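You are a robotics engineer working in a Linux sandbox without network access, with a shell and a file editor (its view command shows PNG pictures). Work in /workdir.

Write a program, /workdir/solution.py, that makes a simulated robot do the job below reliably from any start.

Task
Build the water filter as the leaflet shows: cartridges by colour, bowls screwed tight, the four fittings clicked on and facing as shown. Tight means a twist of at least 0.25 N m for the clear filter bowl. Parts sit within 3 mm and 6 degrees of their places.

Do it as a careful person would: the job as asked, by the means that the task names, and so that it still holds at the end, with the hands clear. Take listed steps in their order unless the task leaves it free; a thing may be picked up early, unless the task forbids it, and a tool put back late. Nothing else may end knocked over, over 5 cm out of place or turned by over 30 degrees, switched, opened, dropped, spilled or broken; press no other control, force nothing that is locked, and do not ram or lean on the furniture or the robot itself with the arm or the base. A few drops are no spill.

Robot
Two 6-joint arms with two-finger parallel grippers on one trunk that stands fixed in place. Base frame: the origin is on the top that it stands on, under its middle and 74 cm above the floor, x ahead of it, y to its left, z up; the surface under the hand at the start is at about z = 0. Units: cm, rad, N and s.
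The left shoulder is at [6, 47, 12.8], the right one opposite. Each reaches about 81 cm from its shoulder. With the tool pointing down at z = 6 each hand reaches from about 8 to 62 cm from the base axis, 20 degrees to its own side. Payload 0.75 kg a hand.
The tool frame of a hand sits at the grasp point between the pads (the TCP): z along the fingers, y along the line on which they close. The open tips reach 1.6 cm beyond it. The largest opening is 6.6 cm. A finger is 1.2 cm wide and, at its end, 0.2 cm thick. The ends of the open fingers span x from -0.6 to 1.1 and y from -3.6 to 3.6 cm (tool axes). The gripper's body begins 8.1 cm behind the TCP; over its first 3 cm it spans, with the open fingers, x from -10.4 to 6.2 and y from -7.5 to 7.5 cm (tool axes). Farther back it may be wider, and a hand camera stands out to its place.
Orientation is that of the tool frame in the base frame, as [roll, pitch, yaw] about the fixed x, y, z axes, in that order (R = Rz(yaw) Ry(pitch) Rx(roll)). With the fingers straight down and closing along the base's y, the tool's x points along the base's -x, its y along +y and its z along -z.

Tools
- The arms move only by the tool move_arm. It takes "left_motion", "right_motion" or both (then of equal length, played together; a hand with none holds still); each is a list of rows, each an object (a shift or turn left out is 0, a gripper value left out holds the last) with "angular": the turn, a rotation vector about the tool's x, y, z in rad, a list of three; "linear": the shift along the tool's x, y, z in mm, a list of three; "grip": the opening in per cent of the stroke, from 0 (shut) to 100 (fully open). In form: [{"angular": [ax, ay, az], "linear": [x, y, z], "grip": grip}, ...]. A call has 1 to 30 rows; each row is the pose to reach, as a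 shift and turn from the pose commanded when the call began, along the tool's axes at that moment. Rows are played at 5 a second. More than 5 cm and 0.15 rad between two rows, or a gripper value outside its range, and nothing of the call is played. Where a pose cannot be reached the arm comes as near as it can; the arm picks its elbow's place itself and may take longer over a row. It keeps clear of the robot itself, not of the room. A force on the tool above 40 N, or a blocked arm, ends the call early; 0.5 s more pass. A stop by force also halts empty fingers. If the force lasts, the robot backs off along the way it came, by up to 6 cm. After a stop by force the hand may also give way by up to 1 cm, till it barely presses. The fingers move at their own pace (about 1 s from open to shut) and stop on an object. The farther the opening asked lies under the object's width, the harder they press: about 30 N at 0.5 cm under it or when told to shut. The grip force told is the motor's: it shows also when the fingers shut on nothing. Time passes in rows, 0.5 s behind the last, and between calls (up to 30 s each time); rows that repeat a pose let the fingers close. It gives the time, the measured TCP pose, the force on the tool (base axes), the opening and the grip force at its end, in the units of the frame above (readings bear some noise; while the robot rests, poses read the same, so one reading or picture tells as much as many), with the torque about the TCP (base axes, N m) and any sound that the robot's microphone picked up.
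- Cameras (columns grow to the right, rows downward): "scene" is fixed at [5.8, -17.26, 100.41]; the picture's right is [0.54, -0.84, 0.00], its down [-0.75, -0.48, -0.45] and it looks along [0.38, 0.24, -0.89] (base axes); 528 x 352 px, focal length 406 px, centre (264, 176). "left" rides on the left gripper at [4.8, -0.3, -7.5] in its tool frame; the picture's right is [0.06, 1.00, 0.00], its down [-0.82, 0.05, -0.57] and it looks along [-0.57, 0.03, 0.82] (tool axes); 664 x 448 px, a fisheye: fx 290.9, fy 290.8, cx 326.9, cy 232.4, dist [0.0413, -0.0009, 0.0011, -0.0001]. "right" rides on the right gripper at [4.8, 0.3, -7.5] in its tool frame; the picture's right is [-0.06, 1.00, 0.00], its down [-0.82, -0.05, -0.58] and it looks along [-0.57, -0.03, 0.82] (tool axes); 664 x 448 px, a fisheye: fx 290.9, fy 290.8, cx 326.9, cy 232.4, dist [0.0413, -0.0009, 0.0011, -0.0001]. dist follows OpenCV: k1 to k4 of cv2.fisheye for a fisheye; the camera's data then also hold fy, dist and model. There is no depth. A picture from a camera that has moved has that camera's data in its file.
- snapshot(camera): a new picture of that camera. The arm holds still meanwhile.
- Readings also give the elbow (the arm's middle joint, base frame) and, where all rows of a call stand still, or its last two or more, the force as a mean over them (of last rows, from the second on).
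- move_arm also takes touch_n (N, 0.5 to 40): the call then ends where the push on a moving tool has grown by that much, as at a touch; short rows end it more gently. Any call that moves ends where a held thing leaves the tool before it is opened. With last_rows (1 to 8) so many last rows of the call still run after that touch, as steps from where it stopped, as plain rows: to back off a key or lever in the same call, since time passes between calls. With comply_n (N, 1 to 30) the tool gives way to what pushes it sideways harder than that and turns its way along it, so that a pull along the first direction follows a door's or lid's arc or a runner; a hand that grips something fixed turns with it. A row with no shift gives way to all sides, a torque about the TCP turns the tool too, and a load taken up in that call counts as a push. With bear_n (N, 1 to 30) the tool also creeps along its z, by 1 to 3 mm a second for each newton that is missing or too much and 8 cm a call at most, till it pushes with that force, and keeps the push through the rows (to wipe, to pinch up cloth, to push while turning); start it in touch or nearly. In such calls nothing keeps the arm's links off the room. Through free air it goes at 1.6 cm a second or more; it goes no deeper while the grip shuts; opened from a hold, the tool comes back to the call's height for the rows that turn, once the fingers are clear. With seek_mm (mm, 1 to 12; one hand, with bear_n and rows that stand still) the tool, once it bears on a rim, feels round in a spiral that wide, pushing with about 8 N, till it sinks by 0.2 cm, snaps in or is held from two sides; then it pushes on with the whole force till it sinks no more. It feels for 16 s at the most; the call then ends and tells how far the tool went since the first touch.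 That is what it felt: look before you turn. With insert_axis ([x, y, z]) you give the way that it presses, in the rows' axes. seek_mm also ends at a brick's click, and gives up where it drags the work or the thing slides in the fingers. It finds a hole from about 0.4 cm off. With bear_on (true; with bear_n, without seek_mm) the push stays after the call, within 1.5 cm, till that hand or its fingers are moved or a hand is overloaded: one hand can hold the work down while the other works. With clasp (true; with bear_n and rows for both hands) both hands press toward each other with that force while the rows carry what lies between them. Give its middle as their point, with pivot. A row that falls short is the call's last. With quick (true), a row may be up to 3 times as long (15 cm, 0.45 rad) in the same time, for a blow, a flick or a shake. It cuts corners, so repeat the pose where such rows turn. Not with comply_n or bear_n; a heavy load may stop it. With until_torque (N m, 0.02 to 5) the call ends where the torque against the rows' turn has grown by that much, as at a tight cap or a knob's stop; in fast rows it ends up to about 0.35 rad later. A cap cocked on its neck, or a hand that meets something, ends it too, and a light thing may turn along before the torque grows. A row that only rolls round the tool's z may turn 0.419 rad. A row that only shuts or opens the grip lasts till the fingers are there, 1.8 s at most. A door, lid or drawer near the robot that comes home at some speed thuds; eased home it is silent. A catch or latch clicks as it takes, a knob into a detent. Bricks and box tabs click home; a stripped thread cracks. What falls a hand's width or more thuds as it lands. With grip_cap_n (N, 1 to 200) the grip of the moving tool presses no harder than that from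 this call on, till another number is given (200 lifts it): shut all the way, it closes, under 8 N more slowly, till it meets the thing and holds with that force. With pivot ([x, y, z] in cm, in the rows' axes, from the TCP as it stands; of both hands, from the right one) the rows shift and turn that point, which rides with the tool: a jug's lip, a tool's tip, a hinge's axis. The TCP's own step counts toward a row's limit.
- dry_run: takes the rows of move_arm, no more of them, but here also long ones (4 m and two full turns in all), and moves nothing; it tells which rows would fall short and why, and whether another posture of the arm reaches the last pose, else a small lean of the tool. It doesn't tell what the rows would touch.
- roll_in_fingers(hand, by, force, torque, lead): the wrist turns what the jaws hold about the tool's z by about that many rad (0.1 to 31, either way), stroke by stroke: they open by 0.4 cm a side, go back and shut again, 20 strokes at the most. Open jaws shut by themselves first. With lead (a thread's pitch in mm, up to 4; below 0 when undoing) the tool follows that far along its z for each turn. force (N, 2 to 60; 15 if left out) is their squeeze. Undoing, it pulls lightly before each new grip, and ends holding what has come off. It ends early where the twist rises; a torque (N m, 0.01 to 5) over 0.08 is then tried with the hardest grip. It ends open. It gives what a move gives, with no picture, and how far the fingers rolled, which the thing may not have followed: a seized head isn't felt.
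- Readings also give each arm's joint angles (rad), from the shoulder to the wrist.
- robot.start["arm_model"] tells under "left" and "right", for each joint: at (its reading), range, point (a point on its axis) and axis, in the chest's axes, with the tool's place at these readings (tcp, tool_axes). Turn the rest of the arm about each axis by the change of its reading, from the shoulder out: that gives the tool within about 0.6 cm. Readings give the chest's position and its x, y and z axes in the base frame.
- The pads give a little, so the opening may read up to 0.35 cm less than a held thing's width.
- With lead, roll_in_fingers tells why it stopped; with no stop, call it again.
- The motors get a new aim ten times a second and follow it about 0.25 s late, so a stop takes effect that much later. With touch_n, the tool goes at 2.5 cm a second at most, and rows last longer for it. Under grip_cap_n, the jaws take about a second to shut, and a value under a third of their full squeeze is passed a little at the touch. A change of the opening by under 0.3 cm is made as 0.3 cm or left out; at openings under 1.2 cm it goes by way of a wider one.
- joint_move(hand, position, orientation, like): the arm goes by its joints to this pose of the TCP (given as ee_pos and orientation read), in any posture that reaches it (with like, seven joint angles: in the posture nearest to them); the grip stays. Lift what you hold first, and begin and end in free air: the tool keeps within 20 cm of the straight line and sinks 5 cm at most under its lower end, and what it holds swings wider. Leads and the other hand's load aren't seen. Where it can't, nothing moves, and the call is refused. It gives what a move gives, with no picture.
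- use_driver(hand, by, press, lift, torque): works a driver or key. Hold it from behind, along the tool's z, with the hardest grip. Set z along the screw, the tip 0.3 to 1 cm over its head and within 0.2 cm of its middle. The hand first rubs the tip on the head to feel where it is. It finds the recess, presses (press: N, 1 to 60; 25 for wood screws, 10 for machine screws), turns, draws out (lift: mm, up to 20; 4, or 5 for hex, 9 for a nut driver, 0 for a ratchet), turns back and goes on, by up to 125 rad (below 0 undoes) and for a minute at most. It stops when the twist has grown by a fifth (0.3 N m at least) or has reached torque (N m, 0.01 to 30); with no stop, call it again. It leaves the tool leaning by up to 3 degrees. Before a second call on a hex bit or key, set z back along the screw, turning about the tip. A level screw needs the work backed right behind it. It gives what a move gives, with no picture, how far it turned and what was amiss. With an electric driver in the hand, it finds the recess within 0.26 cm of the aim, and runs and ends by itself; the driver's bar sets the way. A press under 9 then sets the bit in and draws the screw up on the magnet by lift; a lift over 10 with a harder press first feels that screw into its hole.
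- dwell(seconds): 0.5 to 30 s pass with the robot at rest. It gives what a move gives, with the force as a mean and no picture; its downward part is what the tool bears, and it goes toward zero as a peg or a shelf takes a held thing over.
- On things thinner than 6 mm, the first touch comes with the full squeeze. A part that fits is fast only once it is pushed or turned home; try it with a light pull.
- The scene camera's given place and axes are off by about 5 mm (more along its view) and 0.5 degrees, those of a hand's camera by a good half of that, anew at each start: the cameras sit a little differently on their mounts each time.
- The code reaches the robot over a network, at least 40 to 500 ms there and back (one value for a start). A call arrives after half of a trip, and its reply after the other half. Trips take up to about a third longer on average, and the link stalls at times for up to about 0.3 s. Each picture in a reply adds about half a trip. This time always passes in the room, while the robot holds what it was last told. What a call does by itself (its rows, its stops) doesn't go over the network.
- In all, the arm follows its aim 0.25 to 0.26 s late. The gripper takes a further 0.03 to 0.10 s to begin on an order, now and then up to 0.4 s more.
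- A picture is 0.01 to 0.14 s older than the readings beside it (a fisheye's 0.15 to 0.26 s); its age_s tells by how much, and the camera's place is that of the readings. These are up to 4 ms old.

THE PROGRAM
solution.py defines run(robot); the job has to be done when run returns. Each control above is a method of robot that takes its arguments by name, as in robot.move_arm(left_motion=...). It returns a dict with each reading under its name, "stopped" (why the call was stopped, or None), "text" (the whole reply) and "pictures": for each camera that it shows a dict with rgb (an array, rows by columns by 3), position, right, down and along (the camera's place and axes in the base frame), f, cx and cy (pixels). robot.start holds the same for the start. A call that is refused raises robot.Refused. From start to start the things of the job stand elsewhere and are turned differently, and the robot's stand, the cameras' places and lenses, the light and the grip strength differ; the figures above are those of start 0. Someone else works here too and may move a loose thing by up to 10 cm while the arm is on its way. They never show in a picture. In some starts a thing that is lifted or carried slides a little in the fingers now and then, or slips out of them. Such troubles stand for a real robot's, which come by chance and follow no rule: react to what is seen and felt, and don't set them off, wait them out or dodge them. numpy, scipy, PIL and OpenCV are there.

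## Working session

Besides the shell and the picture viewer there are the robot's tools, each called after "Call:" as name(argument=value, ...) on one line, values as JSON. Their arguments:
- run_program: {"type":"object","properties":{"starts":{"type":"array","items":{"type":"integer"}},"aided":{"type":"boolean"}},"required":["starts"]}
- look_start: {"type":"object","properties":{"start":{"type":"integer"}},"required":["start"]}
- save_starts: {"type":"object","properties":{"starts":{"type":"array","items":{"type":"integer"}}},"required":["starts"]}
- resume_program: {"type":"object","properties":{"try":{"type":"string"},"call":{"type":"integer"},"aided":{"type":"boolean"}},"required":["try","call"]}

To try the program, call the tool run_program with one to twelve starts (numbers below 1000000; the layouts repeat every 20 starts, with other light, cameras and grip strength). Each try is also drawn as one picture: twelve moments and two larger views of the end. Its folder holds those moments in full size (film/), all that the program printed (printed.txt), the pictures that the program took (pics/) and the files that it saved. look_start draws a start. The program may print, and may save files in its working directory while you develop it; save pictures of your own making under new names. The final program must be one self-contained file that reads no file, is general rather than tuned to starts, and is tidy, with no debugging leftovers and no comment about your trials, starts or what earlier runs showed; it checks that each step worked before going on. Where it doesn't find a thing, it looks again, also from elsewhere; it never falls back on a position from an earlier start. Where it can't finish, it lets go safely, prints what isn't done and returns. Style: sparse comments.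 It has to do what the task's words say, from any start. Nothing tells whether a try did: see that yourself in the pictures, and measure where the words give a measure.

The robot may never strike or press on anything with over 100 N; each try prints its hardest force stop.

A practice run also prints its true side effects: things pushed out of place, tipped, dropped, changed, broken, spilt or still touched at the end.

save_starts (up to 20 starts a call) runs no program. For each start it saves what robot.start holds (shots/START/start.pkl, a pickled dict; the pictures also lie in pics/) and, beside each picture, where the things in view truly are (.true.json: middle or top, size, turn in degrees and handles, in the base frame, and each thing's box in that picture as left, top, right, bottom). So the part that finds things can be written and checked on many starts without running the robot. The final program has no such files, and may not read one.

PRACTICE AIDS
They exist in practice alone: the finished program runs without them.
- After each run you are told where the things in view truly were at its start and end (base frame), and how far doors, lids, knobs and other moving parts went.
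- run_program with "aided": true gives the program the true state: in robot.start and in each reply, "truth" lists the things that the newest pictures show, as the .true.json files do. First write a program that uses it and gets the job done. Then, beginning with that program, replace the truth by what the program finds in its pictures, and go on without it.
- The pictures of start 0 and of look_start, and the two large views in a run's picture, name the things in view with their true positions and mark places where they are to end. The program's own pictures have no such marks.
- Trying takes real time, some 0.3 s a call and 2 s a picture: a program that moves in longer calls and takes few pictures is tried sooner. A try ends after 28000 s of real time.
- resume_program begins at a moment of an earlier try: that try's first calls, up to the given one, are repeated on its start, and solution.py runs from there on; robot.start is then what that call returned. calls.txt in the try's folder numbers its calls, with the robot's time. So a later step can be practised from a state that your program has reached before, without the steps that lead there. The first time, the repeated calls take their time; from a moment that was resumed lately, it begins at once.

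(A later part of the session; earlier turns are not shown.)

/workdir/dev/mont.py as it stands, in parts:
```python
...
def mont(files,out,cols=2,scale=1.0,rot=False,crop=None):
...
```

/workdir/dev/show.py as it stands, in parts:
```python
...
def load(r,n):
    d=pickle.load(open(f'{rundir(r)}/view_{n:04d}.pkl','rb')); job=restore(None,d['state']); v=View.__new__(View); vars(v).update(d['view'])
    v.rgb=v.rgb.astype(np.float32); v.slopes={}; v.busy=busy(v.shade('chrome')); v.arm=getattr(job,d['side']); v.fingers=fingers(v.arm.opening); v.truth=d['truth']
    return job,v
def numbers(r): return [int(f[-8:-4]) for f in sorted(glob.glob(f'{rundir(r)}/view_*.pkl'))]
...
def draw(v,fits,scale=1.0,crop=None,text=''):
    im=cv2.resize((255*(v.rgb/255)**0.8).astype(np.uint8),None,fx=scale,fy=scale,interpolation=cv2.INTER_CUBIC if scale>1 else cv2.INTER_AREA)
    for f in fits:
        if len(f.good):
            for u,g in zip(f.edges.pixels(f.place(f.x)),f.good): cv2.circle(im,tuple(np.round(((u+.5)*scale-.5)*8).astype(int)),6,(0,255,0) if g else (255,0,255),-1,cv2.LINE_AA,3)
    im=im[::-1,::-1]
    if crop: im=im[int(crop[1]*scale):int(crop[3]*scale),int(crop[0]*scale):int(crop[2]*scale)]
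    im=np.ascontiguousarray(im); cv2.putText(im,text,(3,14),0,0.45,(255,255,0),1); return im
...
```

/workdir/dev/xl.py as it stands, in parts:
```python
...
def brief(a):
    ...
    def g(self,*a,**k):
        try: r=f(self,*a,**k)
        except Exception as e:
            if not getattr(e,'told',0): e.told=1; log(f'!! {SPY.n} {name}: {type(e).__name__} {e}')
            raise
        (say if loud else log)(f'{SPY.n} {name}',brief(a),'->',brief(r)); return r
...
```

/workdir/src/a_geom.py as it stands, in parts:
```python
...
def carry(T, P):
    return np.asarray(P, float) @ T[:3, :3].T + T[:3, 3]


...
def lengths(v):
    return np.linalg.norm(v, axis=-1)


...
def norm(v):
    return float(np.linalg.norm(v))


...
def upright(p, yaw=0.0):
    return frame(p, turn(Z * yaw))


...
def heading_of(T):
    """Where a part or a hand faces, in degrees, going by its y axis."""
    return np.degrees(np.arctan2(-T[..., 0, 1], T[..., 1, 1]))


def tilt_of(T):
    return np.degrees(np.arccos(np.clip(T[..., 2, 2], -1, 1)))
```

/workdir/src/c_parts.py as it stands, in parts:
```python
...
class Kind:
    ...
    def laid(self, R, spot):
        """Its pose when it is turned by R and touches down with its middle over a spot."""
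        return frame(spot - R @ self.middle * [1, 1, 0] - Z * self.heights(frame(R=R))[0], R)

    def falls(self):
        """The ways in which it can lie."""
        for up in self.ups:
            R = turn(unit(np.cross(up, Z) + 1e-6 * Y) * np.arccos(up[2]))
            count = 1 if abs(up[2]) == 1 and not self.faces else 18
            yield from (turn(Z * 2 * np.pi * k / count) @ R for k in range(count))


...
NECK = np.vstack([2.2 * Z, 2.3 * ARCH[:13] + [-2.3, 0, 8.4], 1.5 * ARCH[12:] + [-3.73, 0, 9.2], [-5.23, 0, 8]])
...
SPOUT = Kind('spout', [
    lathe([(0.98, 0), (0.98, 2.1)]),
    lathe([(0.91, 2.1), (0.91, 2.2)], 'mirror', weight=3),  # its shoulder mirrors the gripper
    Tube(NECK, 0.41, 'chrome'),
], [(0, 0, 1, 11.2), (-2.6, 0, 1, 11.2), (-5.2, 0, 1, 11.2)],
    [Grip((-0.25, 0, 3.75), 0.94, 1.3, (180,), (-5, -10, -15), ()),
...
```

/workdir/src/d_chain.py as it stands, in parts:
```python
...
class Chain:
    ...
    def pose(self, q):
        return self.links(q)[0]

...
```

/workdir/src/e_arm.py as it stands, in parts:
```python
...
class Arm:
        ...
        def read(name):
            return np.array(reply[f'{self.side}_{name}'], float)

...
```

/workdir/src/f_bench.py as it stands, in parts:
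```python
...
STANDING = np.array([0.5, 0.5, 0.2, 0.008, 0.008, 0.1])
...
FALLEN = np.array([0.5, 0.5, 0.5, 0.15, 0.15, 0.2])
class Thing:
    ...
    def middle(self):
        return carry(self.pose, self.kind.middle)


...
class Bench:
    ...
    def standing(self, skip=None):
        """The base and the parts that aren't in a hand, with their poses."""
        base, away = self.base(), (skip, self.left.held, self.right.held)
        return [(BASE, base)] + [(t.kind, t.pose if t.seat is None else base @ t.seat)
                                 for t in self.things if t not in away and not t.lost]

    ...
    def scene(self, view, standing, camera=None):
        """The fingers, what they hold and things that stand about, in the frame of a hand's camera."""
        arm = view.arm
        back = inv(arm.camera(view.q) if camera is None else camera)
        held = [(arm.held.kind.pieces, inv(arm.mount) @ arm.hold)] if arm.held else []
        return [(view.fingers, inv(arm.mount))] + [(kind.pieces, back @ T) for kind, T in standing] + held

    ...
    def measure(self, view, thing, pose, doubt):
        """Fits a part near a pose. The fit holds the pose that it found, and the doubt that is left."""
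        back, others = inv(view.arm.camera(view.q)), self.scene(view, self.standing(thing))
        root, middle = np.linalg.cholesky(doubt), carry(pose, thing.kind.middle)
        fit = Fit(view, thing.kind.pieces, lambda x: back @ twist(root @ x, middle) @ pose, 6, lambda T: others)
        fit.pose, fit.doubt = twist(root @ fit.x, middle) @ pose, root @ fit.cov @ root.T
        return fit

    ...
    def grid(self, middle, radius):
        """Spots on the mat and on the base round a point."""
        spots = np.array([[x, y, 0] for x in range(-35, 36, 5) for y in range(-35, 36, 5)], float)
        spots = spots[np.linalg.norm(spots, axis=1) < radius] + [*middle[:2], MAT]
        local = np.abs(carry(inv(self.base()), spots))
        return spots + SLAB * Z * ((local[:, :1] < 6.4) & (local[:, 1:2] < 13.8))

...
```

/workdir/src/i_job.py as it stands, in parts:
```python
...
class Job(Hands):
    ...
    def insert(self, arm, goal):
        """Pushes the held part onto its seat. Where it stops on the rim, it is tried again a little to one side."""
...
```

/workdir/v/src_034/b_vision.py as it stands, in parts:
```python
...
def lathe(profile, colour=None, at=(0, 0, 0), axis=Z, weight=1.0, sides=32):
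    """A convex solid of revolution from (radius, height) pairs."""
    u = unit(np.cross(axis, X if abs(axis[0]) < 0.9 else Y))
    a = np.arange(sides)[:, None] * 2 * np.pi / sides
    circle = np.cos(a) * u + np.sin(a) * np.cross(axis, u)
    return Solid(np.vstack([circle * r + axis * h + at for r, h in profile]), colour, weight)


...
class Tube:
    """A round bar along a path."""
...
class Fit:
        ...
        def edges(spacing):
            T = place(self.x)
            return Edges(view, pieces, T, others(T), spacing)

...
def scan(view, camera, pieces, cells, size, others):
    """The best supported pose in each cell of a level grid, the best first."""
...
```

View /workdir/v/a.png

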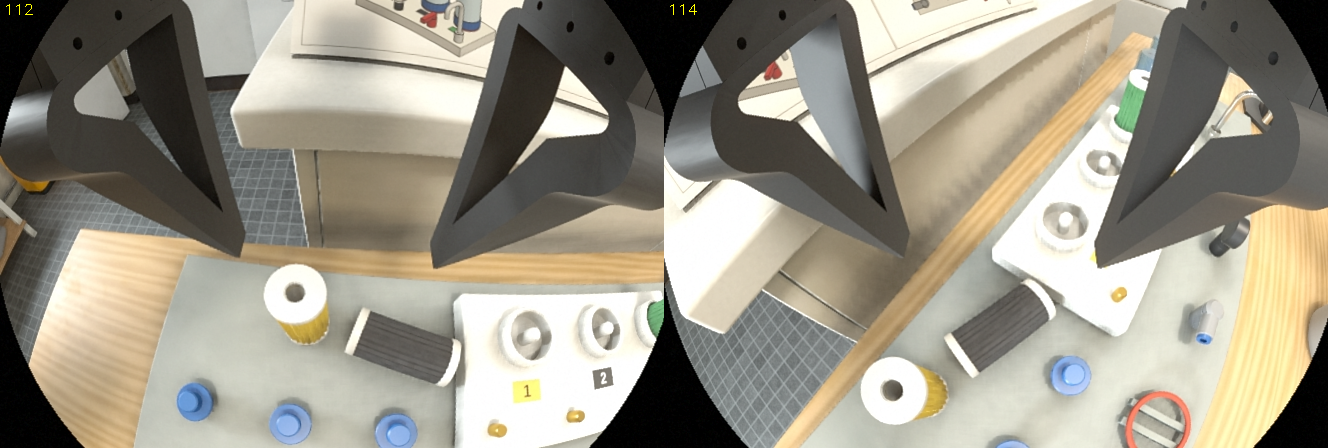

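```bash
cd /workdir && cat > dev/fallen.py <<'E'
import sys; sys.path.insert(0,'/workdir/dev')
from show import *
from multiprocessing import Pool
exec(open('/workdir/dev/xl.py').read().split('def traced')[0])
CASES=[('030_start0',259),('030_start0',267),('030_start1',114),('030_start4',60),('030_start4',98),('030_start4',134),('030_start6',64),('030_start7',63),('030_start8',64),('030_start9',73),('030_start9',81),
       ('030_start8',130),('030_start8',140),('030_start8',153),('031_start11',788),('031_start11',800),('031_start11',819),('030_start2',95),('030_start3',97),('030_start5',51),('030_start0',64)]
def case(c):
    r,n=c; N=[m for m in numbers(r) if m<=n]; job,B=load(r,N[-1]); _,A=load(r,N[-2]); A.arm=B.arm if A.arm.side==B.arm.side else A.arm
    thing=next(t for t in job.things if t.lost); T=B.truth; T=T['things'] if isinstance(T,dict) else T
    tr=min(((t['centre'],t.get('yaw'),t.get('tilt')) for t in T if thing.kind.name.split()[-1] in t['name']),key=lambda t:norm(t[0]-thing.middle()),default=None)
    return job,thing,A,B,tr
def confirm(job,thing,views,fit):
    fits=[]
    for view in 2*views:
        fit=job.measure(view,thing,fit.pose,2*fit.doubt+np.diag(np.r_[0.12,0.12,0.12,0.02,0.02,0.02]**2)); fits.append(fit)
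    return fits[-2:]
TURNS=Rotation.random(1000,random_state=0).as_matrix()
def search(job,view,thing,cells,spread,top=8):
    kind,camera=thing.kind,view.arm.camera(view.q); taken=np.array([carry(T,k.middle) for k,T in job.standing(thing)])
    vacant=lambda pose: lengths(taken-carry(pose,kind.middle)).min()>1.8
    found=scan(view,camera,kind.pieces,cells,5.0,job.scene(view,[])[:1]); poses=[p for s,p in found[:60] if s>0.25 and vacant(p)]
    fits=[job.measure(view,thing,p,np.diag(spread**2)) for p in poses[:top]]
    for k,f in enumerate(fits): f.rank=k
    return sorted((f for f in fits if f.count>20),key=merit,reverse=True)
def show(tag,f,pair,kind): return f'   {tag} r{f.rank} {f.share:.2f}/{f.count:.0f} -> '+' '.join(f'{g.share:.2f}/{g.count:.0f}' for g in pair)+f' m{sum(map(merit,pair)):.1f} {carry(pair[-1].pose,kind.middle)} t{tilt_of(pair[-1].pose):.0f} h{heading_of(pair[-1].pose):.0f}'
def work(c):
    job,thing,A,B,tr=case(c); kind=thing.kind; out=[f'{c} {kind.name} truth {tr}']; t0=time.time(); spots=job.grid(A.arm.camera(A.q)[:3,3]+[4,0,0],13); allp=[]
    for tag,cells,spread in (('up',[upright(p,job.x[-1])@kind.rest for p in spots],STANDING),('fall',[kind.laid(R,p) for p in spots for R in kind.falls()],FALLEN)):
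        for f in search(job,A,thing,cells,spread)[:2]:
            pair=confirm(job,thing,[B,A],f); allp.append(pair); out.append(show(tag,f,pair,kind))
    t1=time.time()
    if allp:
        best=max(allp,key=lambda p:sum(map(merit,p))); m=carry(best[-1].pose,kind.middle); spot=job.grid(m,1)[0]
        for v,views in ((A,[B,A]),(B,[A,B])):
            for f in search(job,v,thing,[kind.laid(R,spot) for R in TURNS[:1000 if kind.faces else 150]],FALLEN*[1,1,1.5,1.3,1.3,1],20)[:3]:
                pair=confirm(job,thing,views,f); allp.append(pair); out.append(show('any',f,pair,kind))
        best=max(allp,key=lambda p:sum(map(merit,p))); ims=[]
        for f in best:
            v=f.edges.view; u=v.size-f.edges.uv.mean(0); x,y=np.clip(u-[80,80],0,v.size-160).astype(int); ims.append(draw(v,[f],1.4,(x,y,x+160,y+160),f'{c[0][2:]} {c[1]}')[:222,:222])
    else: ims=[np.zeros((222,222,3),np.uint8)]*2
    return '\n'.join(out)+f'\n   {t1-t0:.0f}s {time.time()-t1:.0f}s',ims
if __name__=='__main__':
    cs=[CASES[int(k)] for k in sys.argv[1:]] or CASES
    R=Pool(2).map(work,cs,1)
    for r in R: print(r[0])
    mont([im for r in R for im in r[1]],'/workdir/v/a.png',cols=6)
E
time python3 dev/fallen.py 0 2 3 6 7 8 9 11 12 14 15 17
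```

```text
('030_start0', 259) seal ring truth ([33.0, 12.5, 2.6], -117.0, 30)
   up r0 0.66/74 -> 0.99/112 0.76/91 m16.0 [32.57 12.14  2.47] t4 h-2
   fall r5 1.00/113 -> 1.00/119 0.77/91 m16.6 [32.52 12.13  2.7 ] t8 h33
   fall r2 0.99/111 -> 1.00/120 0.78/92 m16.8 [32.51 12.13  2.71] t9 h149
   any r11 1.00/133 -> 1.00/133 1.00/132 m23.0 [32.4  12.38  2.66] t30 h-33
   any r0 1.00/130 -> 1.00/133 1.00/130 m22.9 [32.4  12.38  2.65] t30 h-149
   any r1 1.00/129 -> 1.00/133 1.00/130 m22.9 [32.4  12.38  2.65] t150 h-89
   any r3 1.00/133 -> 1.00/129 1.00/133 m22.9 [32.43 12.37  2.62] t150 h-88
   any r8 1.00/133 -> 1.00/132 1.00/133 m23.0 [32.44 12.37  2.62] t30 h-34
   any r18 1.00/133 -> 0.99/129 1.00/132 m22.7 [32.43 12.37  2.63] t150 h-118
   4s 8s
('030_start1', 114) black cartridge truth ([37.6, 15.9, 2.9], 160.0, 90)
   up r1 0.28/31 -> 0.23/25 0.30/32 m0.8 [49.79 24.87  4.74] t1 h5
   up r0 0.23/28 -> 0.17/21 0.25/31 m0.5 [37.99 13.15  7.22] t2 h-3
   fall r0 1.00/108 -> 1.00/111 0.98/108 m20.5 [37.88 16.05  2.92] t88 h-109
   fall r3 0.99/109 -> 1.00/109 0.99/105 m20.5 [37.88 16.01  2.86] t89 h-109
   any r17 1.00/110 -> 1.00/109 1.00/106 m20.7 [37.88 16.02  2.89] t89 h-108
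   any r13 1.00/108 -> 1.00/108 0.99/105 m20.4 [37.88 16.01  2.86] t89 h-103
   any r14 1.00/108 -> 1.00/110 1.00/109 m20.9 [37.88 16.05  2.92] t88 h-111
   any r15 1.00/110 -> 1.00/108 1.00/110 m20.9 [37.93 16.03  2.93] t87 h-111
   any r16 0.99/109 -> 0.99/105 1.00/109 m20.5 [37.93 16.    2.88] t89 h-103
   any r1 0.99/107 -> 0.99/105 1.00/109 m20.5 [37.93 16.    2.88] t89 h70
   7s 10s
('030_start4', 60) bowl truth ([37.5, -23.5, 3.8], -25.0, 92)
   up r1 0.95/72 -> 0.81/92 0.95/70 m13.8 [ 41.36 -30.3    5.82] t0 h-4
   up r2 0.23/22 -> 0.17/19 0.25/23 m0.4 [ 38.28 -22.11   5.8 ] t1 h-4
   fall r2 0.91/129 -> 0.88/118 0.92/128 m18.0 [ 37.01 -24.01   3.7 ] t91 h48
   fall r0 0.62/71 -> 0.39/61 0.58/66 m3.9 [ 37.09 -23.81   4.01] t92 h-134
   any r3 0.93/130 -> 0.87/116 0.89/127 m17.1 [ 37.01 -24.02   3.69] t91 h-139
   any r8 0.58/66 -> 0.37/50 0.54/63 m3.3 [ 36.95 -23.86   4.26] t86 h-129
   any r9 0.56/64 -> 0.31/50 0.64/71 m4.1 [ 37.07 -23.81   4.09] t92 h44
   any r5 0.89/116 -> 0.88/123 0.88/116 m17.0 [ 37.1  -23.89   3.59] t91 h49
   any r0 0.87/117 -> 0.89/126 0.86/114 m16.9 [ 37.1  -23.89   3.58] t91 h-134
   any r7 0.88/113 -> 0.89/125 0.88/119 m17.4 [ 37.1  -23.89   3.59] t91 h48
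   9s 12s
('030_start6', 64) gauge truth ([30.7, -0.6, 2.0], -108.0, 94)
   up r0 0.33/24 -> 0.13/7 0.33/25 m0.6 [31.64 -0.97  3.9 ] t1 h7
   fall r0 0.79/59 -> 0.76/68 0.82/60 m9.9 [31.27 -0.37  2.16] t91 h-18
   fall r2 0.65/43 -> 0.59/43 0.66/43 m5.1 [32.76  0.15  2.21] t91 h-125
   any r5 0.78/62 -> 0.74/67 0.83/62 m9.8 [31.26 -0.37  2.17] t91 h-18
   any r17 0.67/56 -> 0.63/53 0.51/40 m4.5 [31.36 -0.21  2.85] t68 h-2
   any r13 0.72/34 -> 0.15/5 0.63/29 m2.2 [33.3   2.47  3.34] t50 h-158
   any r0 0.80/70 -> 0.82/62 0.77/68 m10.2 [31.31 -0.33  2.19] t91 h-18
   any r5 0.79/68 -> 0.82/62 0.74/68 m9.7 [31.3  -0.33  2.23] t91 h-18
   any r8 0.74/68 -> 0.82/61 0.76/69 m10.1 [31.3  -0.33  2.21] t92 h-18
   7s 14s
('030_start7', 63) gauge truth ([25.4, 0.0, 2.6], -52.0, 75)
   up r1 0.52/32 -> 0.40/14 0.43/22 m1.5 [35.22 -3.02  5.93] t1 h-1
   fall r3 0.94/72 -> 0.89/66 0.94/72 m13.9 [25.72  0.18  2.46] t76 h40
   fall r2 0.72/41 -> 0.62/37 0.70/42 m5.5 [25.78  0.15  2.43] t75 h-156
   any r2 0.97/74 -> 0.89/66 0.94/72 m13.9 [25.72  0.18  2.46] t76 h40
   any r17 0.97/74 -> 0.89/66 0.94/72 m13.9 [25.72  0.18  2.46] t76 h40
   any r0 0.92/73 -> 0.89/66 0.94/72 m13.9 [25.72  0.18  2.46] t76 h40
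   any r1 0.83/54 -> 0.94/72 0.89/66 m13.9 [25.69  0.17  2.44] t76 h40
   any r5 0.79/53 -> 0.64/47 0.76/52 m7.1 [26.33  0.75  3.5 ] t152 h160
   any r10 0.76/52 -> 0.64/47 0.78/53 m7.2 [26.33  0.74  3.51] t152 h160
   8s 12s
('030_start8', 64) lever truth ([22.2, -14.5, 2.8], -88.0, 11)
   up r0 0.92/46 -> 0.83/45 0.94/50 m11.0 [ 22.17 -15.05   2.88] t5 h2
   up r1 0.88/43 -> 0.81/44 0.94/50 m10.7 [ 22.17 -15.05   2.88] t5 h2
   fall r1 0.96/49 -> 0.95/54 0.92/49 m12.6 [ 22.24 -14.98   2.82] t11 h2
   fall r0 0.78/36 -> 0.48/23 0.73/35 m4.2 [ 22.28 -15.08   2.2 ] t171 h-169
   any r1 0.93/52 -> 0.95/54 0.94/50 m12.9 [ 22.24 -14.98   2.83] t11 h2
   any r0 0.92/48 -> 0.95/54 0.94/50 m12.9 [ 22.24 -14.98   2.83] t11 h2
   any r2 0.89/49 -> 0.95/54 0.94/49 m12.8 [ 22.24 -14.98   2.82] t11 h2
   any r14 1.00/50 -> 0.96/52 0.95/53 m13.2 [ 22.25 -14.95   2.79] t12 h2
   any r4 0.96/53 -> 0.94/50 0.95/52 m12.7 [ 22.24 -14.95   2.8 ] t12 h2
   any r0 0.95/52 -> 0.94/50 0.95/54 m12.9 [ 22.23 -14.96   2.82] t11 h2
   5s 11s
('030_start9', 73) lever truth ([20.8, -6.8, 2.0], -92.0, 39)
   up r0 0.57/30 -> 0.50/28 0.57/29 m3.1 [20.33 -6.66  2.13] t2 h10
   up r1 0.47/25 -> 0.45/25 0.58/31 m2.9 [20.3  -6.7   2.37] t3 h9
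   fall r0 0.79/41 -> 0.70/37 0.96/51 m9.6 [20.53 -6.8   1.94] t142 h-174
   fall r2 0.63/33 -> 0.84/48 0.89/54 m10.7 [20.59 -6.79  1.8 ] t35 h0
   any r19 0.97/57 -> 0.96/55 0.92/55 m13.1 [20.59 -6.79  1.78] t39 h-2
   any r8 0.97/56 -> 0.96/55 0.92/55 m13.1 [20.59 -6.79  1.78] t39 h-2
   any r15 0.95/56 -> 0.96/55 0.92/54 m13.1 [20.59 -6.79  1.79] t39 h-2
   any r17 0.98/57 -> 0.91/53 0.96/55 m13.0 [20.61 -6.78  1.78] t39 h-2
   any r0 0.97/56 -> 0.91/53 0.96/55 m13.0 [20.6  -6.78  1.78] t39 h-2
   any r8 0.96/54 -> 0.92/55 0.96/55 m13.1 [20.61 -6.78  1.78] t39 h-2
   5s 10s
('030_start8', 130) spout truth None
   up r0 0.67/24 -> 0.24/29 0.77/27 m3.4 [26.59 -9.7   9.22] t4 h-5
   up r3 0.39/46 -> 0.00/0 0.39/46 m1.0 [18.94 -6.88  6.32] t5 h-3
   fall r0 0.58/32 -> 0.61/28 0.53/32 m3.6 [ 29.71 -12.12   2.82] t80 h-129
   fall r4 0.48/42 -> 0.23/33 0.49/44 m1.9 [ 20.06 -27.3    1.06] t80 h-159
   any r14 0.77/27 -> 0.34/21 0.68/27 m2.9 [27.35 -9.6   8.69] t50 h82
   any r2 0.60/28 -> 0.63/43 0.52/31 m4.1 [ 29.47 -12.48   4.22] t85 h98
   any r13 0.57/34 -> 0.67/35 0.47/24 m3.8 [ 29.8  -12.08   2.97] t72 h-160
   any r13 0.54/71 -> 0.13/18 0.54/69 m2.5 [ 31.08 -14.2    8.49] t23 h132
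   any r9 0.55/58 -> 0.30/22 0.50/34 m1.9 [ 29.48 -13.72   4.94] t61 h84
   any r11 0.53/52 -> 0.13/9 0.46/23 m1.1 [ 29.37 -13.42   4.6 ] t56 h74
   5s 13s
('030_start8', 140) spout truth None
   up r6 0.27/23 -> 0.22/21 0.35/31 m0.9 [ 20.64 -26.22   6.17] t5 h1
   up r0 0.25/22 -> 0.19/26 0.31/26 m0.7 [ 13.45 -22.97   6.51] t6 h8
   fall r0 0.50/70 -> 0.61/78 0.55/74 m5.9 [ 20.24 -24.32   2.18] t90 h129
   fall r1 0.47/53 -> 0.43/12 0.42/49 m1.9 [ 15.46 -34.     2.14] t77 h14
   any r10 0.66/70 -> 0.63/66 0.65/74 m6.9 [ 19.22 -24.67   4.82] t118 h-95
   any r2 0.59/103 -> 0.64/95 0.62/107 m8.0 [ 19.97 -24.66   2.72] t74 h-34
   any r14 0.58/101 -> 0.63/93 0.62/107 m7.8 [ 19.98 -24.66   2.69] t74 h-34
   any r1 0.84/36 -> 0.87/61 0.77/49 m10.0 [ 22.22 -25.73   5.75] t131 h-56
   any r19 0.68/69 -> 0.57/63 0.68/79 m6.7 [ 23.62 -25.64   2.61] t64 h127
   any r4 0.61/107 -> 0.55/96 0.64/113 m7.4 [ 20.06 -25.22   3.7 ] t73 h-35
   7s 17s
('031_start11', 788) spout truth None
   up r1 0.42/35 -> 0.16/18 0.31/31 m0.6 [ 24.29 -28.34   5.46] t8 h-4
   up r3 0.29/25 -> 0.31/28 0.24/18 m0.8 [ 29.15 -26.69   5.88] t5 h0
   fall r1 0.66/82 -> 0.63/84 0.59/83 m6.9 [ 26.65 -26.33   1.39] t94 h-172
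   fall r2 0.60/82 -> 0.73/98 0.57/83 m8.2 [ 26.62 -26.22   1.32] t89 h3
   any r6 0.64/92 -> 0.56/76 0.62/87 m6.3 [ 26.76 -26.37   2.5 ] t96 h-166
   any r7 0.71/49 -> 0.43/49 0.54/52 m3.4 [ 28.63 -27.25   2.43] t106 h30
   any r10 0.65/51 -> 0.59/51 0.56/48 m4.6 [ 26.26 -28.24   4.51] t98 h27
   any r6 0.69/88 -> 0.58/81 0.61/86 m6.6 [ 26.58 -26.2    1.56] t92 h35
   any r13 0.86/25 -> 0.52/27 0.77/30 m4.6 [ 27.45 -26.98   6.81] t156 h-155
   any r8 0.63/86 -> 0.58/80 0.58/76 m5.9 [ 26.7  -26.4    2.01] t97 h-174
   5s 19s
('031_start11', 800) spout truth None
   up r5 0.39/39 -> 0.13/13 0.43/40 m1.3 [ 24.8  -27.84   6.48] t5 h-2
   up r3 0.33/33 -> 0.16/15 0.39/36 m1.0 [ 24.95 -27.82   6.7 ] t2 h-2
   fall r6 0.61/92 -> 0.64/95 0.66/89 m8.1 [ 26.65 -26.3    1.26] t88 h-55
   fall r2 0.61/85 -> 0.60/84 0.66/89 m7.5 [ 26.6  -26.24   1.37] t94 h49
   any r13 0.69/87 -> 0.61/83 0.66/90 m7.4 [ 26.59 -26.23   1.43] t95 h49
   any r5 0.62/85 -> 0.60/81 0.61/87 m6.6 [ 26.71 -26.35   2.21] t95 h-168
   any r8 0.75/39 -> 0.36/25 0.74/31 m3.7 [ 27.73 -26.82   6.95] t157 h26
   any r17 0.67/92 -> 0.58/77 0.62/87 m6.5 [ 26.75 -26.41   2.24] t96 h-164
   any r13 0.66/93 -> 0.49/68 0.66/92 m6.2 [ 26.78 -26.46   2.7 ] t95 h-162
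   any r8 0.65/90 -> 0.54/73 0.66/92 m6.7 [ 26.77 -26.44   2.53] t96 h-163
   7s 16s
('030_start2', 95) end plug truth ([34.7, 17.8, 2.3], -87.0, 0)
   up r0 1.00/39 -> 0.97/38 1.00/39 m12.1 [34.67 17.68  2.43] t0 h2
   fall r0 1.00/39 -> 1.00/39 1.00/39 m12.5 [34.67 17.68  2.43] t3 h0
   fall r1 1.00/39 -> 0.97/38 1.00/39 m12.1 [34.66 17.68  2.43] t2 h19
   any r0 1.00/39 -> 0.97/38 1.00/39 m12.1 [34.67 17.68  2.38] t177 h110
   any r1 1.00/39 -> 1.00/39 1.00/39 m12.5 [34.67 17.68  2.37] t163 h-91
   any r2 1.00/39 -> 1.00/39 1.00/39 m12.5 [34.67 17.68  2.39] t175 h-47
   any r0 1.00/39 -> 1.00/39 0.97/38 m12.1 [34.65 17.72  2.48] t4 h146
   any r1 1.00/39 -> 1.00/39 1.00/39 m12.5 [34.65 17.71  2.41] t178 h112
   any r2 1.00/39 -> 1.00/39 1.00/39 m12.5 [34.65 17.72  2.4 ] t161 h-91
   4s 4s
real	1m57.096s
user	3m44.170s
sys	0m0.385s
```

View /workdir/v/a.png

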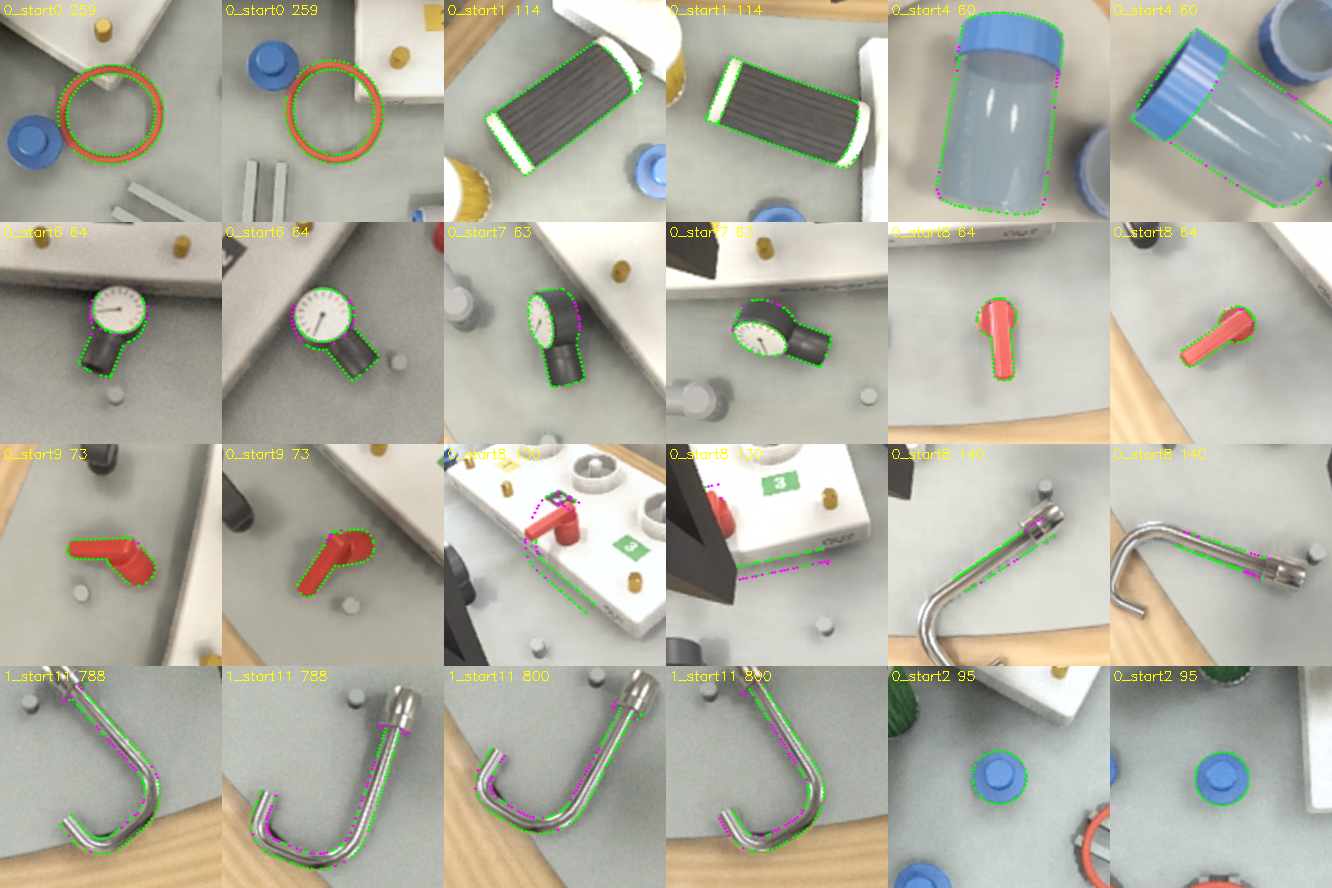

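```bash
cd /workdir && cat > /tmp/sp.py <<'E'
import sys; __name__='k'; exec(open('/workdir/dev/fallen.py').read())
R0=float(sys.argv[1]); W=float(sys.argv[2])
LY=[lathe([(0.98, 0), (0.98, 2.1)],'chrome',weight=W), Tube(NECK,R0,'chrome')]
SPOUT.pieces=LY
def confirm(job,thing,views,fit):
    fits=[]
    for view in 2*views:
        fit=job.measure(view,thing,fit.pose,1.5*fit.doubt+np.diag(np.r_[0.12,0.12,0.06,0.004,0.004,0.004]**2)); fits.append(fit)
    return fits[-2:]
def work(c):
    job,thing,A,B,tr=case(c); kind=thing.kind; out=[f'{c}']; spots=job.grid(A.arm.camera(A.q)[:3,3]+[4,0,0],13); allp=[]
    for f in search(job,A,thing,[kind.laid(R,p) for p in spots for R in kind.falls()],np.r_[0.5,0.5,0.15,0.03,0.03,0.2])[:3]:
        pair=confirm(job,thing,[B,A],f); allp.append(pair); out.append(show('fall',f,pair,kind)+brief(pair[-1].pose)+str(pair[-1].pose[2,:3]))
    best=max(allp,key=lambda p:sum(map(merit,p))); ims=[]
    for f in best:
        v=f.edges.view; u=v.size-f.edges.uv.mean(0); x,y=np.clip(u-[110,110],0,v.size-220).astype(int); ims.append(draw(v,[f],1.5,(x,y,x+220,y+220),f'{c[0][2:]} {c[1]}')[:328,:328])
    return '\n'.join(out),ims
R=Pool(2).map(work,CASES[11:17],1)
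for r in R: print(r[0])
mont([im for r in R for im in r[1]],'/workdir/v/a.png',cols=4)
E
python3 /tmp/sp.py 0.41 1
```

```text
Traceback (most recent call last):
  File "/tmp/sp.py", line 18, in <module>
    R=Pool(2).map(work,CASES[11:17],1)
_pickle.PicklingError: Can't pickle <function work at 0x7f60b6bd04a0>: import of module 'k' failed
```

View /workdir/v/a.png

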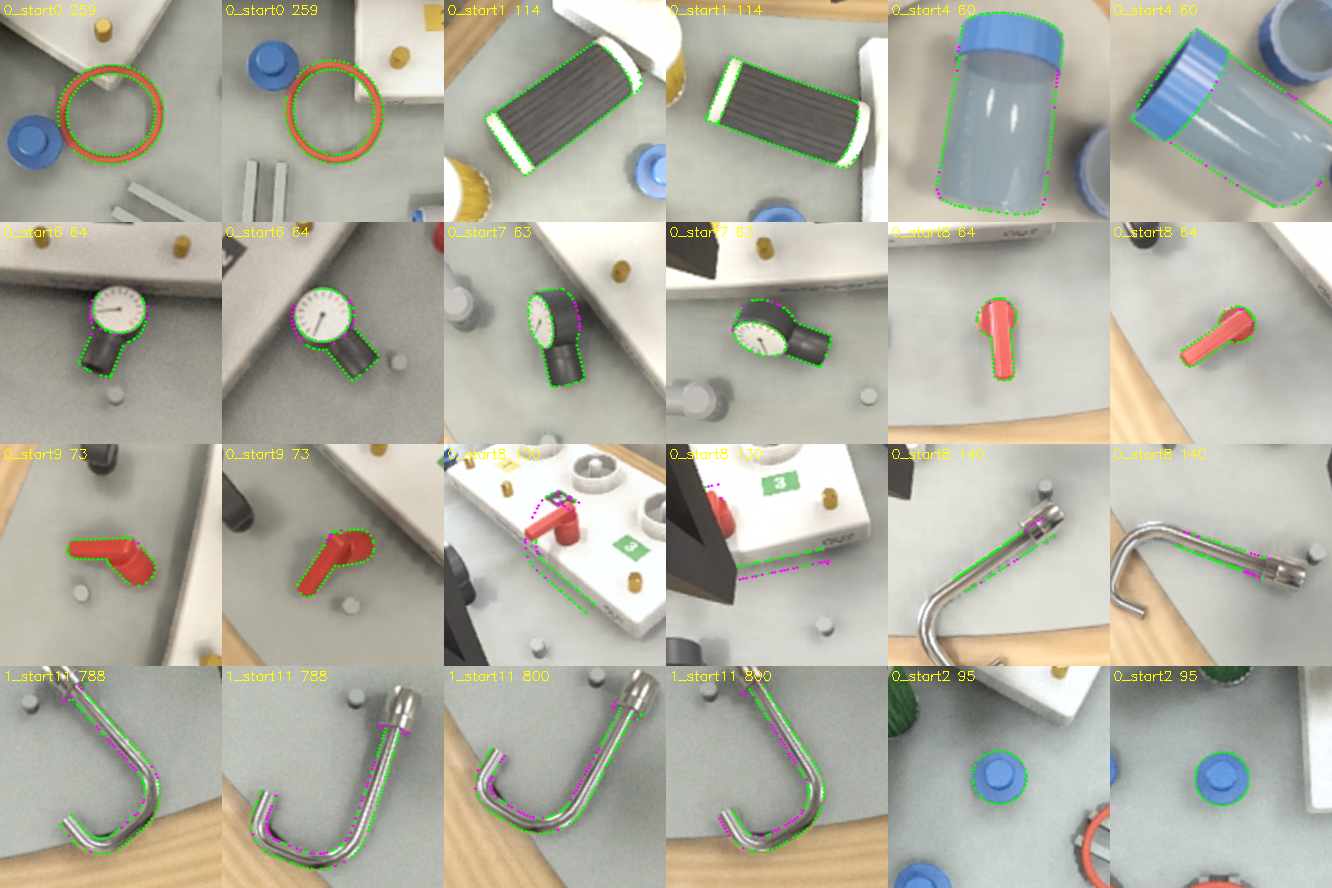

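```bash
cd /workdir && sed -i "s/^R=Pool/__name__=work.__module__='__main__'\nR=Pool/" /tmp/sp.py && python3 /tmp/sp.py 0.41 1 && echo ok
```

```text
('030_start8', 130)
   fall r2 0.45/34 -> 0.41/36 0.46/33 m2.2 [ 29.15 -11.9    4.84] t85 h176[ 27.31 -17.61   4.32]t85h176[-0.01  1.    0.09]
   fall r7 0.41/41 -> 0.24/24 0.40/40 m1.3 [ 28.87 -11.34   4.9 ] t87 h176[27.08 -5.59  4.57]t87h176[-0.   -1.    0.06]
   fall r1 0.42/32 -> 0.32/29 0.47/36 m1.9 [ 28.69 -12.16   4.92] t86 h-169[ 27.28 -18.     4.52]t86h-169[0.   1.   0.07]
('030_start8', 140)
   fall r0 0.44/67 -> 0.47/71 0.44/67 m3.5 [ 20.03 -24.5    2.24] t87 h56[ 25.38 -27.26   1.95]t87h56[-0.01 -1.    0.05]
   fall r1 0.33/48 -> 0.43/62 0.34/50 m2.3 [ 23.22 -21.33   2.36] t87 h-136[ 24.8  -27.14   2.06]t87h-136[0.01 1.   0.06]
   fall r7 0.28/41 -> 0.40/57 0.26/38 m1.6 [ 24.01 -22.22   2.29] t88 h-143[ 18.76 -19.27   2.06]t88h-143[ 0.   -1.    0.04]
('030_start8', 153)
   fall r4 0.50/74 -> 0.47/70 0.49/73 m3.9 [ 19.84 -24.54   2.05] t88 h56[ 24.69 -28.09   1.86]t88h56[-0.01 -1.    0.03]
   fall r0 0.46/68 -> 0.43/64 0.47/69 m3.3 [ 20.   -24.4    2.14] t88 h66[ 25.33 -27.18   1.91]t88h66[-0.02 -1.    0.03]
   fall r5 0.37/53 -> 0.42/62 0.34/50 m2.2 [ 23.25 -21.33   2.3 ] t86 h-141[ 24.82 -27.13   1.96]t86h-141[0.   1.   0.06]
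('031_start11', 788)
   fall r1 0.55/89 -> 0.61/93 0.54/85 m6.3 [ 26.65 -26.14   2.08] t90 h-148[ 32.66 -25.74   1.99]t90h-148[-0.03  1.    0.  ]
   fall r2 0.53/86 -> 0.63/95 0.58/90 m7.0 [ 26.63 -26.17   1.9 ] t89 h-125[ 32.64 -25.83   1.7 ]t89h-125[-0.04  1.    0.02]
   fall r5 0.48/77 -> 0.44/68 0.48/75 m3.6 [ 23.94 -24.4    2.11] t87 h-148[ 21.43 -18.94   1.72]t87h-148[-0.03 -1.    0.06]
('031_start11', 800)
   fall r0 0.55/83 -> 0.60/90 0.60/90 m6.8 [ 26.64 -26.23   1.74] t88 h-124[ 32.64 -25.92   1.46]t88h-124[-0.05  1.    0.03]
   fall r2 0.49/75 -> 0.62/94 0.62/93 m7.5 [ 26.63 -26.21   1.77] t88 h-111[ 32.64 -25.85   1.5 ]t88h-111[-0.04  1.    0.03]
   fall r1 0.45/70 -> 0.46/71 0.46/72 m3.6 [ 23.75 -24.56   2.12] t89 h166[ 21.33 -19.04   2.01]t89h166[ 0.01 -1.    0.02]
('031_start11', 819)
   fall r0 0.53/81 -> 0.57/88 0.57/86 m6.0 [ 26.61 -25.79   1.83] t87 h-118[ 32.6  -25.31   1.43]t87h-118[-0.06  1.    0.04]
   fall r1 0.44/70 -> 0.50/77 0.44/69 m3.8 [ 23.81 -24.05   2.07] t87 h-156[ 21.33 -18.57   1.73]t87h-156[-0.02 -1.    0.05]
   fall r7 0.41/62 -> 0.58/90 0.48/72 m5.1 [ 26.62 -25.69   2.07] t88 h-75[ 32.59 -24.95   1.84]t88h-75[-0.01  1.    0.04]
ok
```

View /workdir/v/a.png

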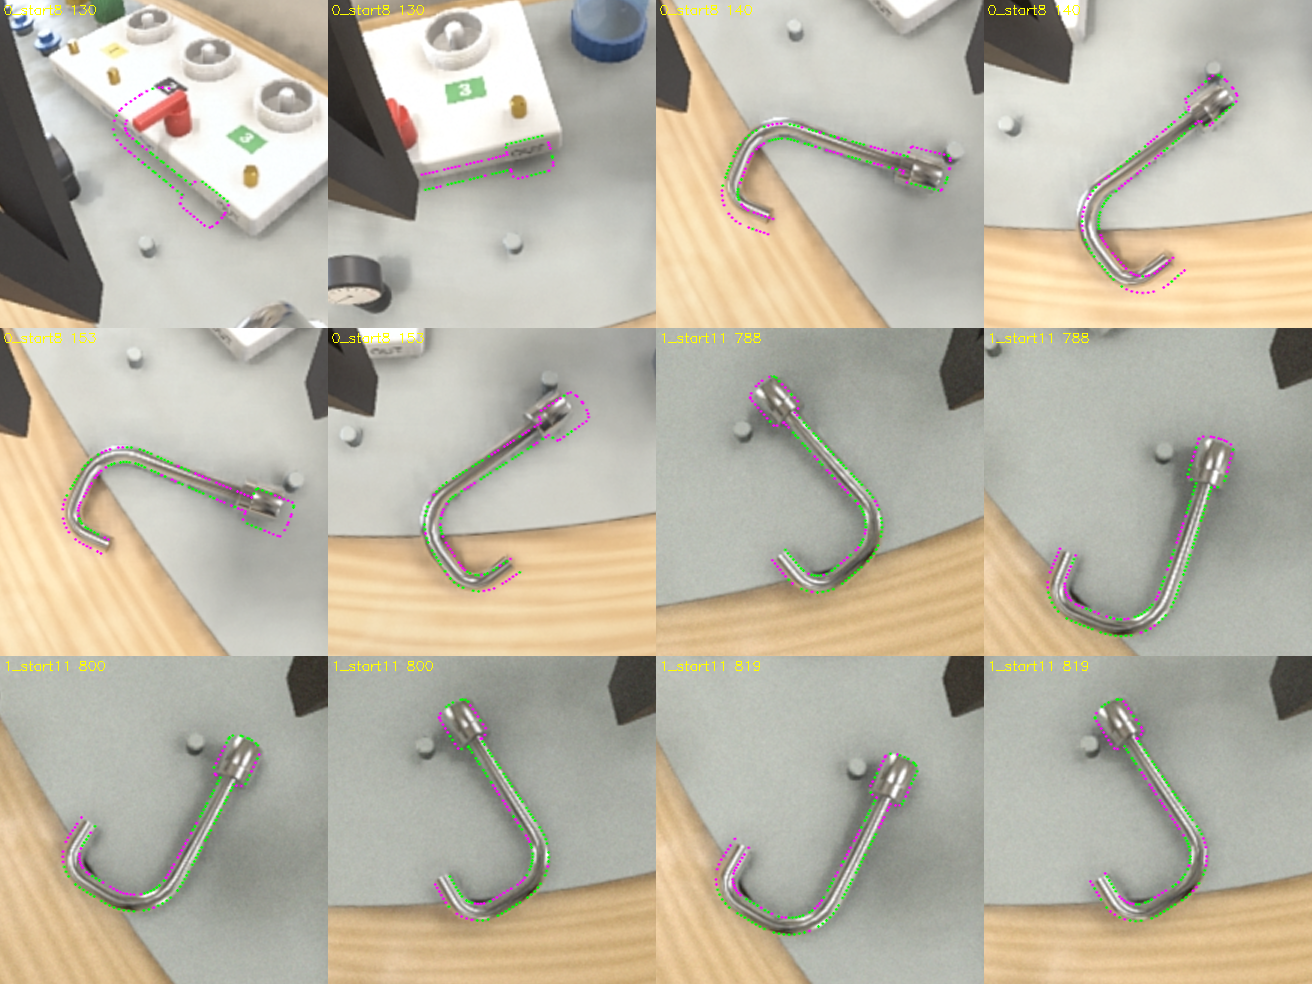

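```bash
cd /workdir && sed -i 's/np.r_\[0.5,0.5,0.15,0.03,0.03,0.2\])\[:3\]/np.r_[0.5,0.5,float(sys.argv[3]),float(sys.argv[4]),float(sys.argv[4]),0.2],16)[:2]/; s/CASES\[11:17\]/CASES[12:17]/' /tmp/sp.py && for a in "0.41 1 0.3 0.07" "0.36 1 0.3 0.07" "0.46 1 0.3 0.07" "0.41 0.3 0.3 0.07"; do echo $a; python3 /tmp/sp.py $a | grep fall | cut -c1-150; done
```

```text
0.41 1 0.3 0.07
   fall r0 0.41/62 -> 0.51/76 0.47/71 m4.2 [ 20.11 -24.47   2.28] t87 h109[ 25.42 -27.26   1.74]t87h109[-0.12 -0.99  0.05]
   fall r14 0.41/62 -> 0.51/77 0.40/62 m3.5 [ 19.93 -24.67   2.4 ] t88 h-6[ 24.97 -27.96   2.29]t88h-6[ 0.03 -1.    0.03]
   fall r4 0.51/75 -> 0.54/79 0.48/70 m4.5 [ 19.83 -24.46   1.84] t91 h-104[ 24.65 -28.07   1.96]t91h-104[ 0.02 -1.   -0.02]
   fall r0 0.45/66 -> 0.44/66 0.51/76 m3.9 [ 19.99 -24.39   2.18] t89 h96[ 25.34 -27.16   2.02]t89h96[-0.03 -1.    0.02]
   fall r2 0.65/100 -> 0.68/101 0.67/103 m9.2 [ 26.62 -26.21   1.43] t88 h-12[ 32.63 -25.86   1.35]t88h-12[0.04 1.   0.03]
   fall r1 0.62/96 -> 0.68/101 0.64/99 m8.8 [ 26.63 -26.19   1.66] t88 h-82[ 32.64 -25.87   1.41]t88h-82[-0.01  1.    0.04]
   fall r12 0.65/98 -> 0.62/94 0.62/93 m7.5 [ 26.64 -26.26   1.58] t90 h-150[ 32.65 -25.93   1.48]t90h-150[-0.04  1.    0.  ]
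   fall r0 0.64/96 -> 0.66/100 0.65/97 m8.6 [ 26.64 -26.26   1.5 ] t90 h-163[ 32.65 -25.92   1.49]t90h-163[-0.01  1.   -0.  ]
   fall r15 0.61/94 -> 0.56/87 0.58/86 m6.1 [ 26.61 -25.8    1.59] t89 h-110[ 32.61 -25.28   1.45]t89h-110[-0.02  1.    0.02]
   fall r0 0.58/88 -> 0.54/85 0.58/87 m5.9 [ 26.61 -25.8    1.61] t89 h-118[ 32.61 -25.26   1.43]t89h-118[-0.03  1.    0.02]
0.36 1 0.3 0.07
   fall r0 0.58/87 -> 0.63/92 0.59/87 m7.0 [ 20.09 -24.14   1.58] t86 h92[ 25.23 -27.22   0.98]t86h92[-0.1  -0.99  0.07]
   fall r15 0.45/69 -> 0.60/89 0.50/75 m5.5 [ 20.01 -24.4    2.14] t91 h134[ 25.02 -27.74   2.03]t91h134[-0.09 -1.   -0.02]
   fall r0 0.55/81 -> 0.57/82 0.60/86 m6.3 [ 19.99 -24.09   1.5 ] t89 h98[ 25.08 -27.31   1.34]t89h98[-0.03 -1.    0.02]
   fall r6 0.55/81 -> 0.55/80 0.64/91 m6.6 [ 20.   -24.13   1.57] t89 h108[ 25.09 -27.34   1.39]t89h108[-0.05 -1.    0.01]
   fall r1 0.62/96 -> 0.65/97 0.62/96 m8.0 [ 26.62 -26.25   1.64] t88 h-66[ 32.62 -25.86   1.42]t88h-66[-0.    1.    0.04]
   fall r2 0.55/85 -> 0.64/95 0.61/94 m7.6 [ 26.6  -26.26   1.64] t89 h-94[ 32.62 -25.9    1.55]t89h-94[-0.01  1.    0.01]
   fall r12 0.77/115 -> 0.62/94 0.61/92 m7.3 [ 26.6  -26.31   1.57] t90 h168[ 32.61 -25.97   1.58]t90h168[-0.01  1.   -0.01]
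   fall r10 0.76/113 -> 0.61/93 0.62/93 m7.3 [ 26.6  -26.31   1.58] t90 h176[ 32.61 -25.97   1.59]t90h176[-0.01  1.   -0.01]
   fall r0 0.65/100 -> 0.61/92 0.60/91 m7.0 [ 26.59 -25.87   1.53] t90 h99[ 32.58 -25.3    1.56]t90h99[ 0.  1. -0.]
   fall r15 0.63/96 -> 0.61/92 0.61/92 m7.1 [ 26.59 -25.87   1.54] t90 h27[ 32.59 -25.3    1.54]t90h27[0. 1. 0.]
0.46 1 0.3 0.07
   fall r13 0.52/79 -> 0.58/87 0.56/85 m6.1 [ 19.88 -24.65   2.3 ] t91 h-87[ 24.91 -27.95   2.46]t91h-87[ 0.03 -1.   -0.02]
   fall r0 0.42/64 -> 0.52/77 0.50/74 m4.5 [ 20.09 -24.41   2.12] t91 h137[ 25.39 -27.28   2.01]t91h137[-0.07 -1.   -0.01]
   fall r5 0.57/83 -> 0.51/77 0.53/78 m4.8 [ 19.85 -24.55   2.24] t92 h-147[ 24.89 -27.85   2.41]t92h-147[-0.   -1.   -0.03]
   fall r0 0.55/80 -> 0.51/75 0.54/79 m4.9 [ 19.96 -24.39   1.63] t83 h44[ 25.16 -27.34   0.92]t83h44[-0.01 -0.99  0.12]
   fall r1 0.56/85 -> 0.56/82 0.57/86 m5.9 [ 26.77 -26.35   1.37] t84 h-74[ 32.72 -25.71   0.73]t84h-74[-0.02  0.99  0.1 ]
   fall r2 0.53/81 -> 0.58/84 0.58/88 m6.2 [ 26.77 -26.35   1.39] t84 h-75[ 32.73 -25.7    0.76]t84h-75[-0.03  0.99  0.1 ]
   fall r10 0.60/90 -> 0.46/70 0.62/92 m5.5 [ 26.66 -26.25   1.63] t90 h-149[ 32.68 -26.07   1.49]t90h-149[-0.05  1.    0.01]
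   fall r2 0.60/89 -> 0.47/70 0.62/92 m5.5 [ 26.66 -26.22   1.65] t89 h-125[ 32.68 -25.98   1.43]t89h-125[-0.04  1.    0.02]
   fall r14 0.48/72 -> 0.48/73 0.57/85 m5.0 [ 26.64 -25.8    1.52] t90 h-137[ 32.65 -25.37   1.46]t90h-137[-0.02  1.    0.  ]
   fall r4 0.47/75 -> 0.44/68 0.45/70 m3.3 [ 23.76 -24.17   2.21] t85 h-160[ 21.26 -18.72   1.64]t85h-160[-0.03 -1.    0.09]
0.41 0.3 0.3 0.07
   fall r6 0.44/58 -> 0.60/78 0.46/60 m4.8 [ 19.99 -24.76   2.49] t85 h49[ 25.08 -27.94   1.97]t85h49[-0.02 -1.    0.09]
   fall r0 0.43/56 -> 0.61/80 0.43/56 m4.7 [ 19.97 -24.61   2.22] t86 h20[ 25.05 -27.83   1.9 ]t86h20[ 0.02 -1.    0.06]
   fall r3 0.57/73 -> 0.50/64 0.53/66 m4.3 [ 19.81 -24.49   1.82] t91 h-76[ 24.57 -28.17   2.04]t91h-76[ 0.06 -1.   -0.02]
   fall r0 0.49/63 -> 0.71/90 0.50/62 m6.7 [ 19.98 -24.17   1.42] t88 h56[ 25.05 -27.42   1.22]t88h56[-0.01 -1.    0.03]
   fall r3 0.61/83 -> 0.69/88 0.66/88 m8.5 [ 26.62 -26.18   1.83] t93 h122[ 32.62 -25.75   2.09]t93h122[-0.    1.   -0.05]
   fall r10 0.59/80 -> 0.68/88 0.61/82 m7.7 [ 26.63 -26.17   1.9 ] t92 h160[ 32.63 -25.75   2.01]t92h160[-0.03  1.   -0.03]
   fall r0 0.68/90 -> 0.66/86 0.70/90 m8.7 [ 26.64 -26.25   1.61] t90 h-157[ 32.65 -25.89   1.54]t90h-157[-0.03  1.   -0.  ]
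   fall r6 0.68/89 -> 0.70/92 0.71/92 m9.6 [ 26.64 -26.25   1.57] t90 h-152[ 32.65 -25.89   1.52]t90h-152[-0.02  1.    0.  ]
   fall r0 0.62/81 -> 0.61/82 0.61/79 m6.8 [ 26.61 -25.79   1.64] t89 h-118[ 32.61 -25.22   1.49]t89h-118[-0.02  1.    0.02]
   fall r10 0.61/80 -> 0.58/78 0.61/79 m6.4 [ 26.61 -25.79   1.64] t89 h-118[ 32.61 -25.22   1.48]t89h-118[-0.03  1.    0.02]
```

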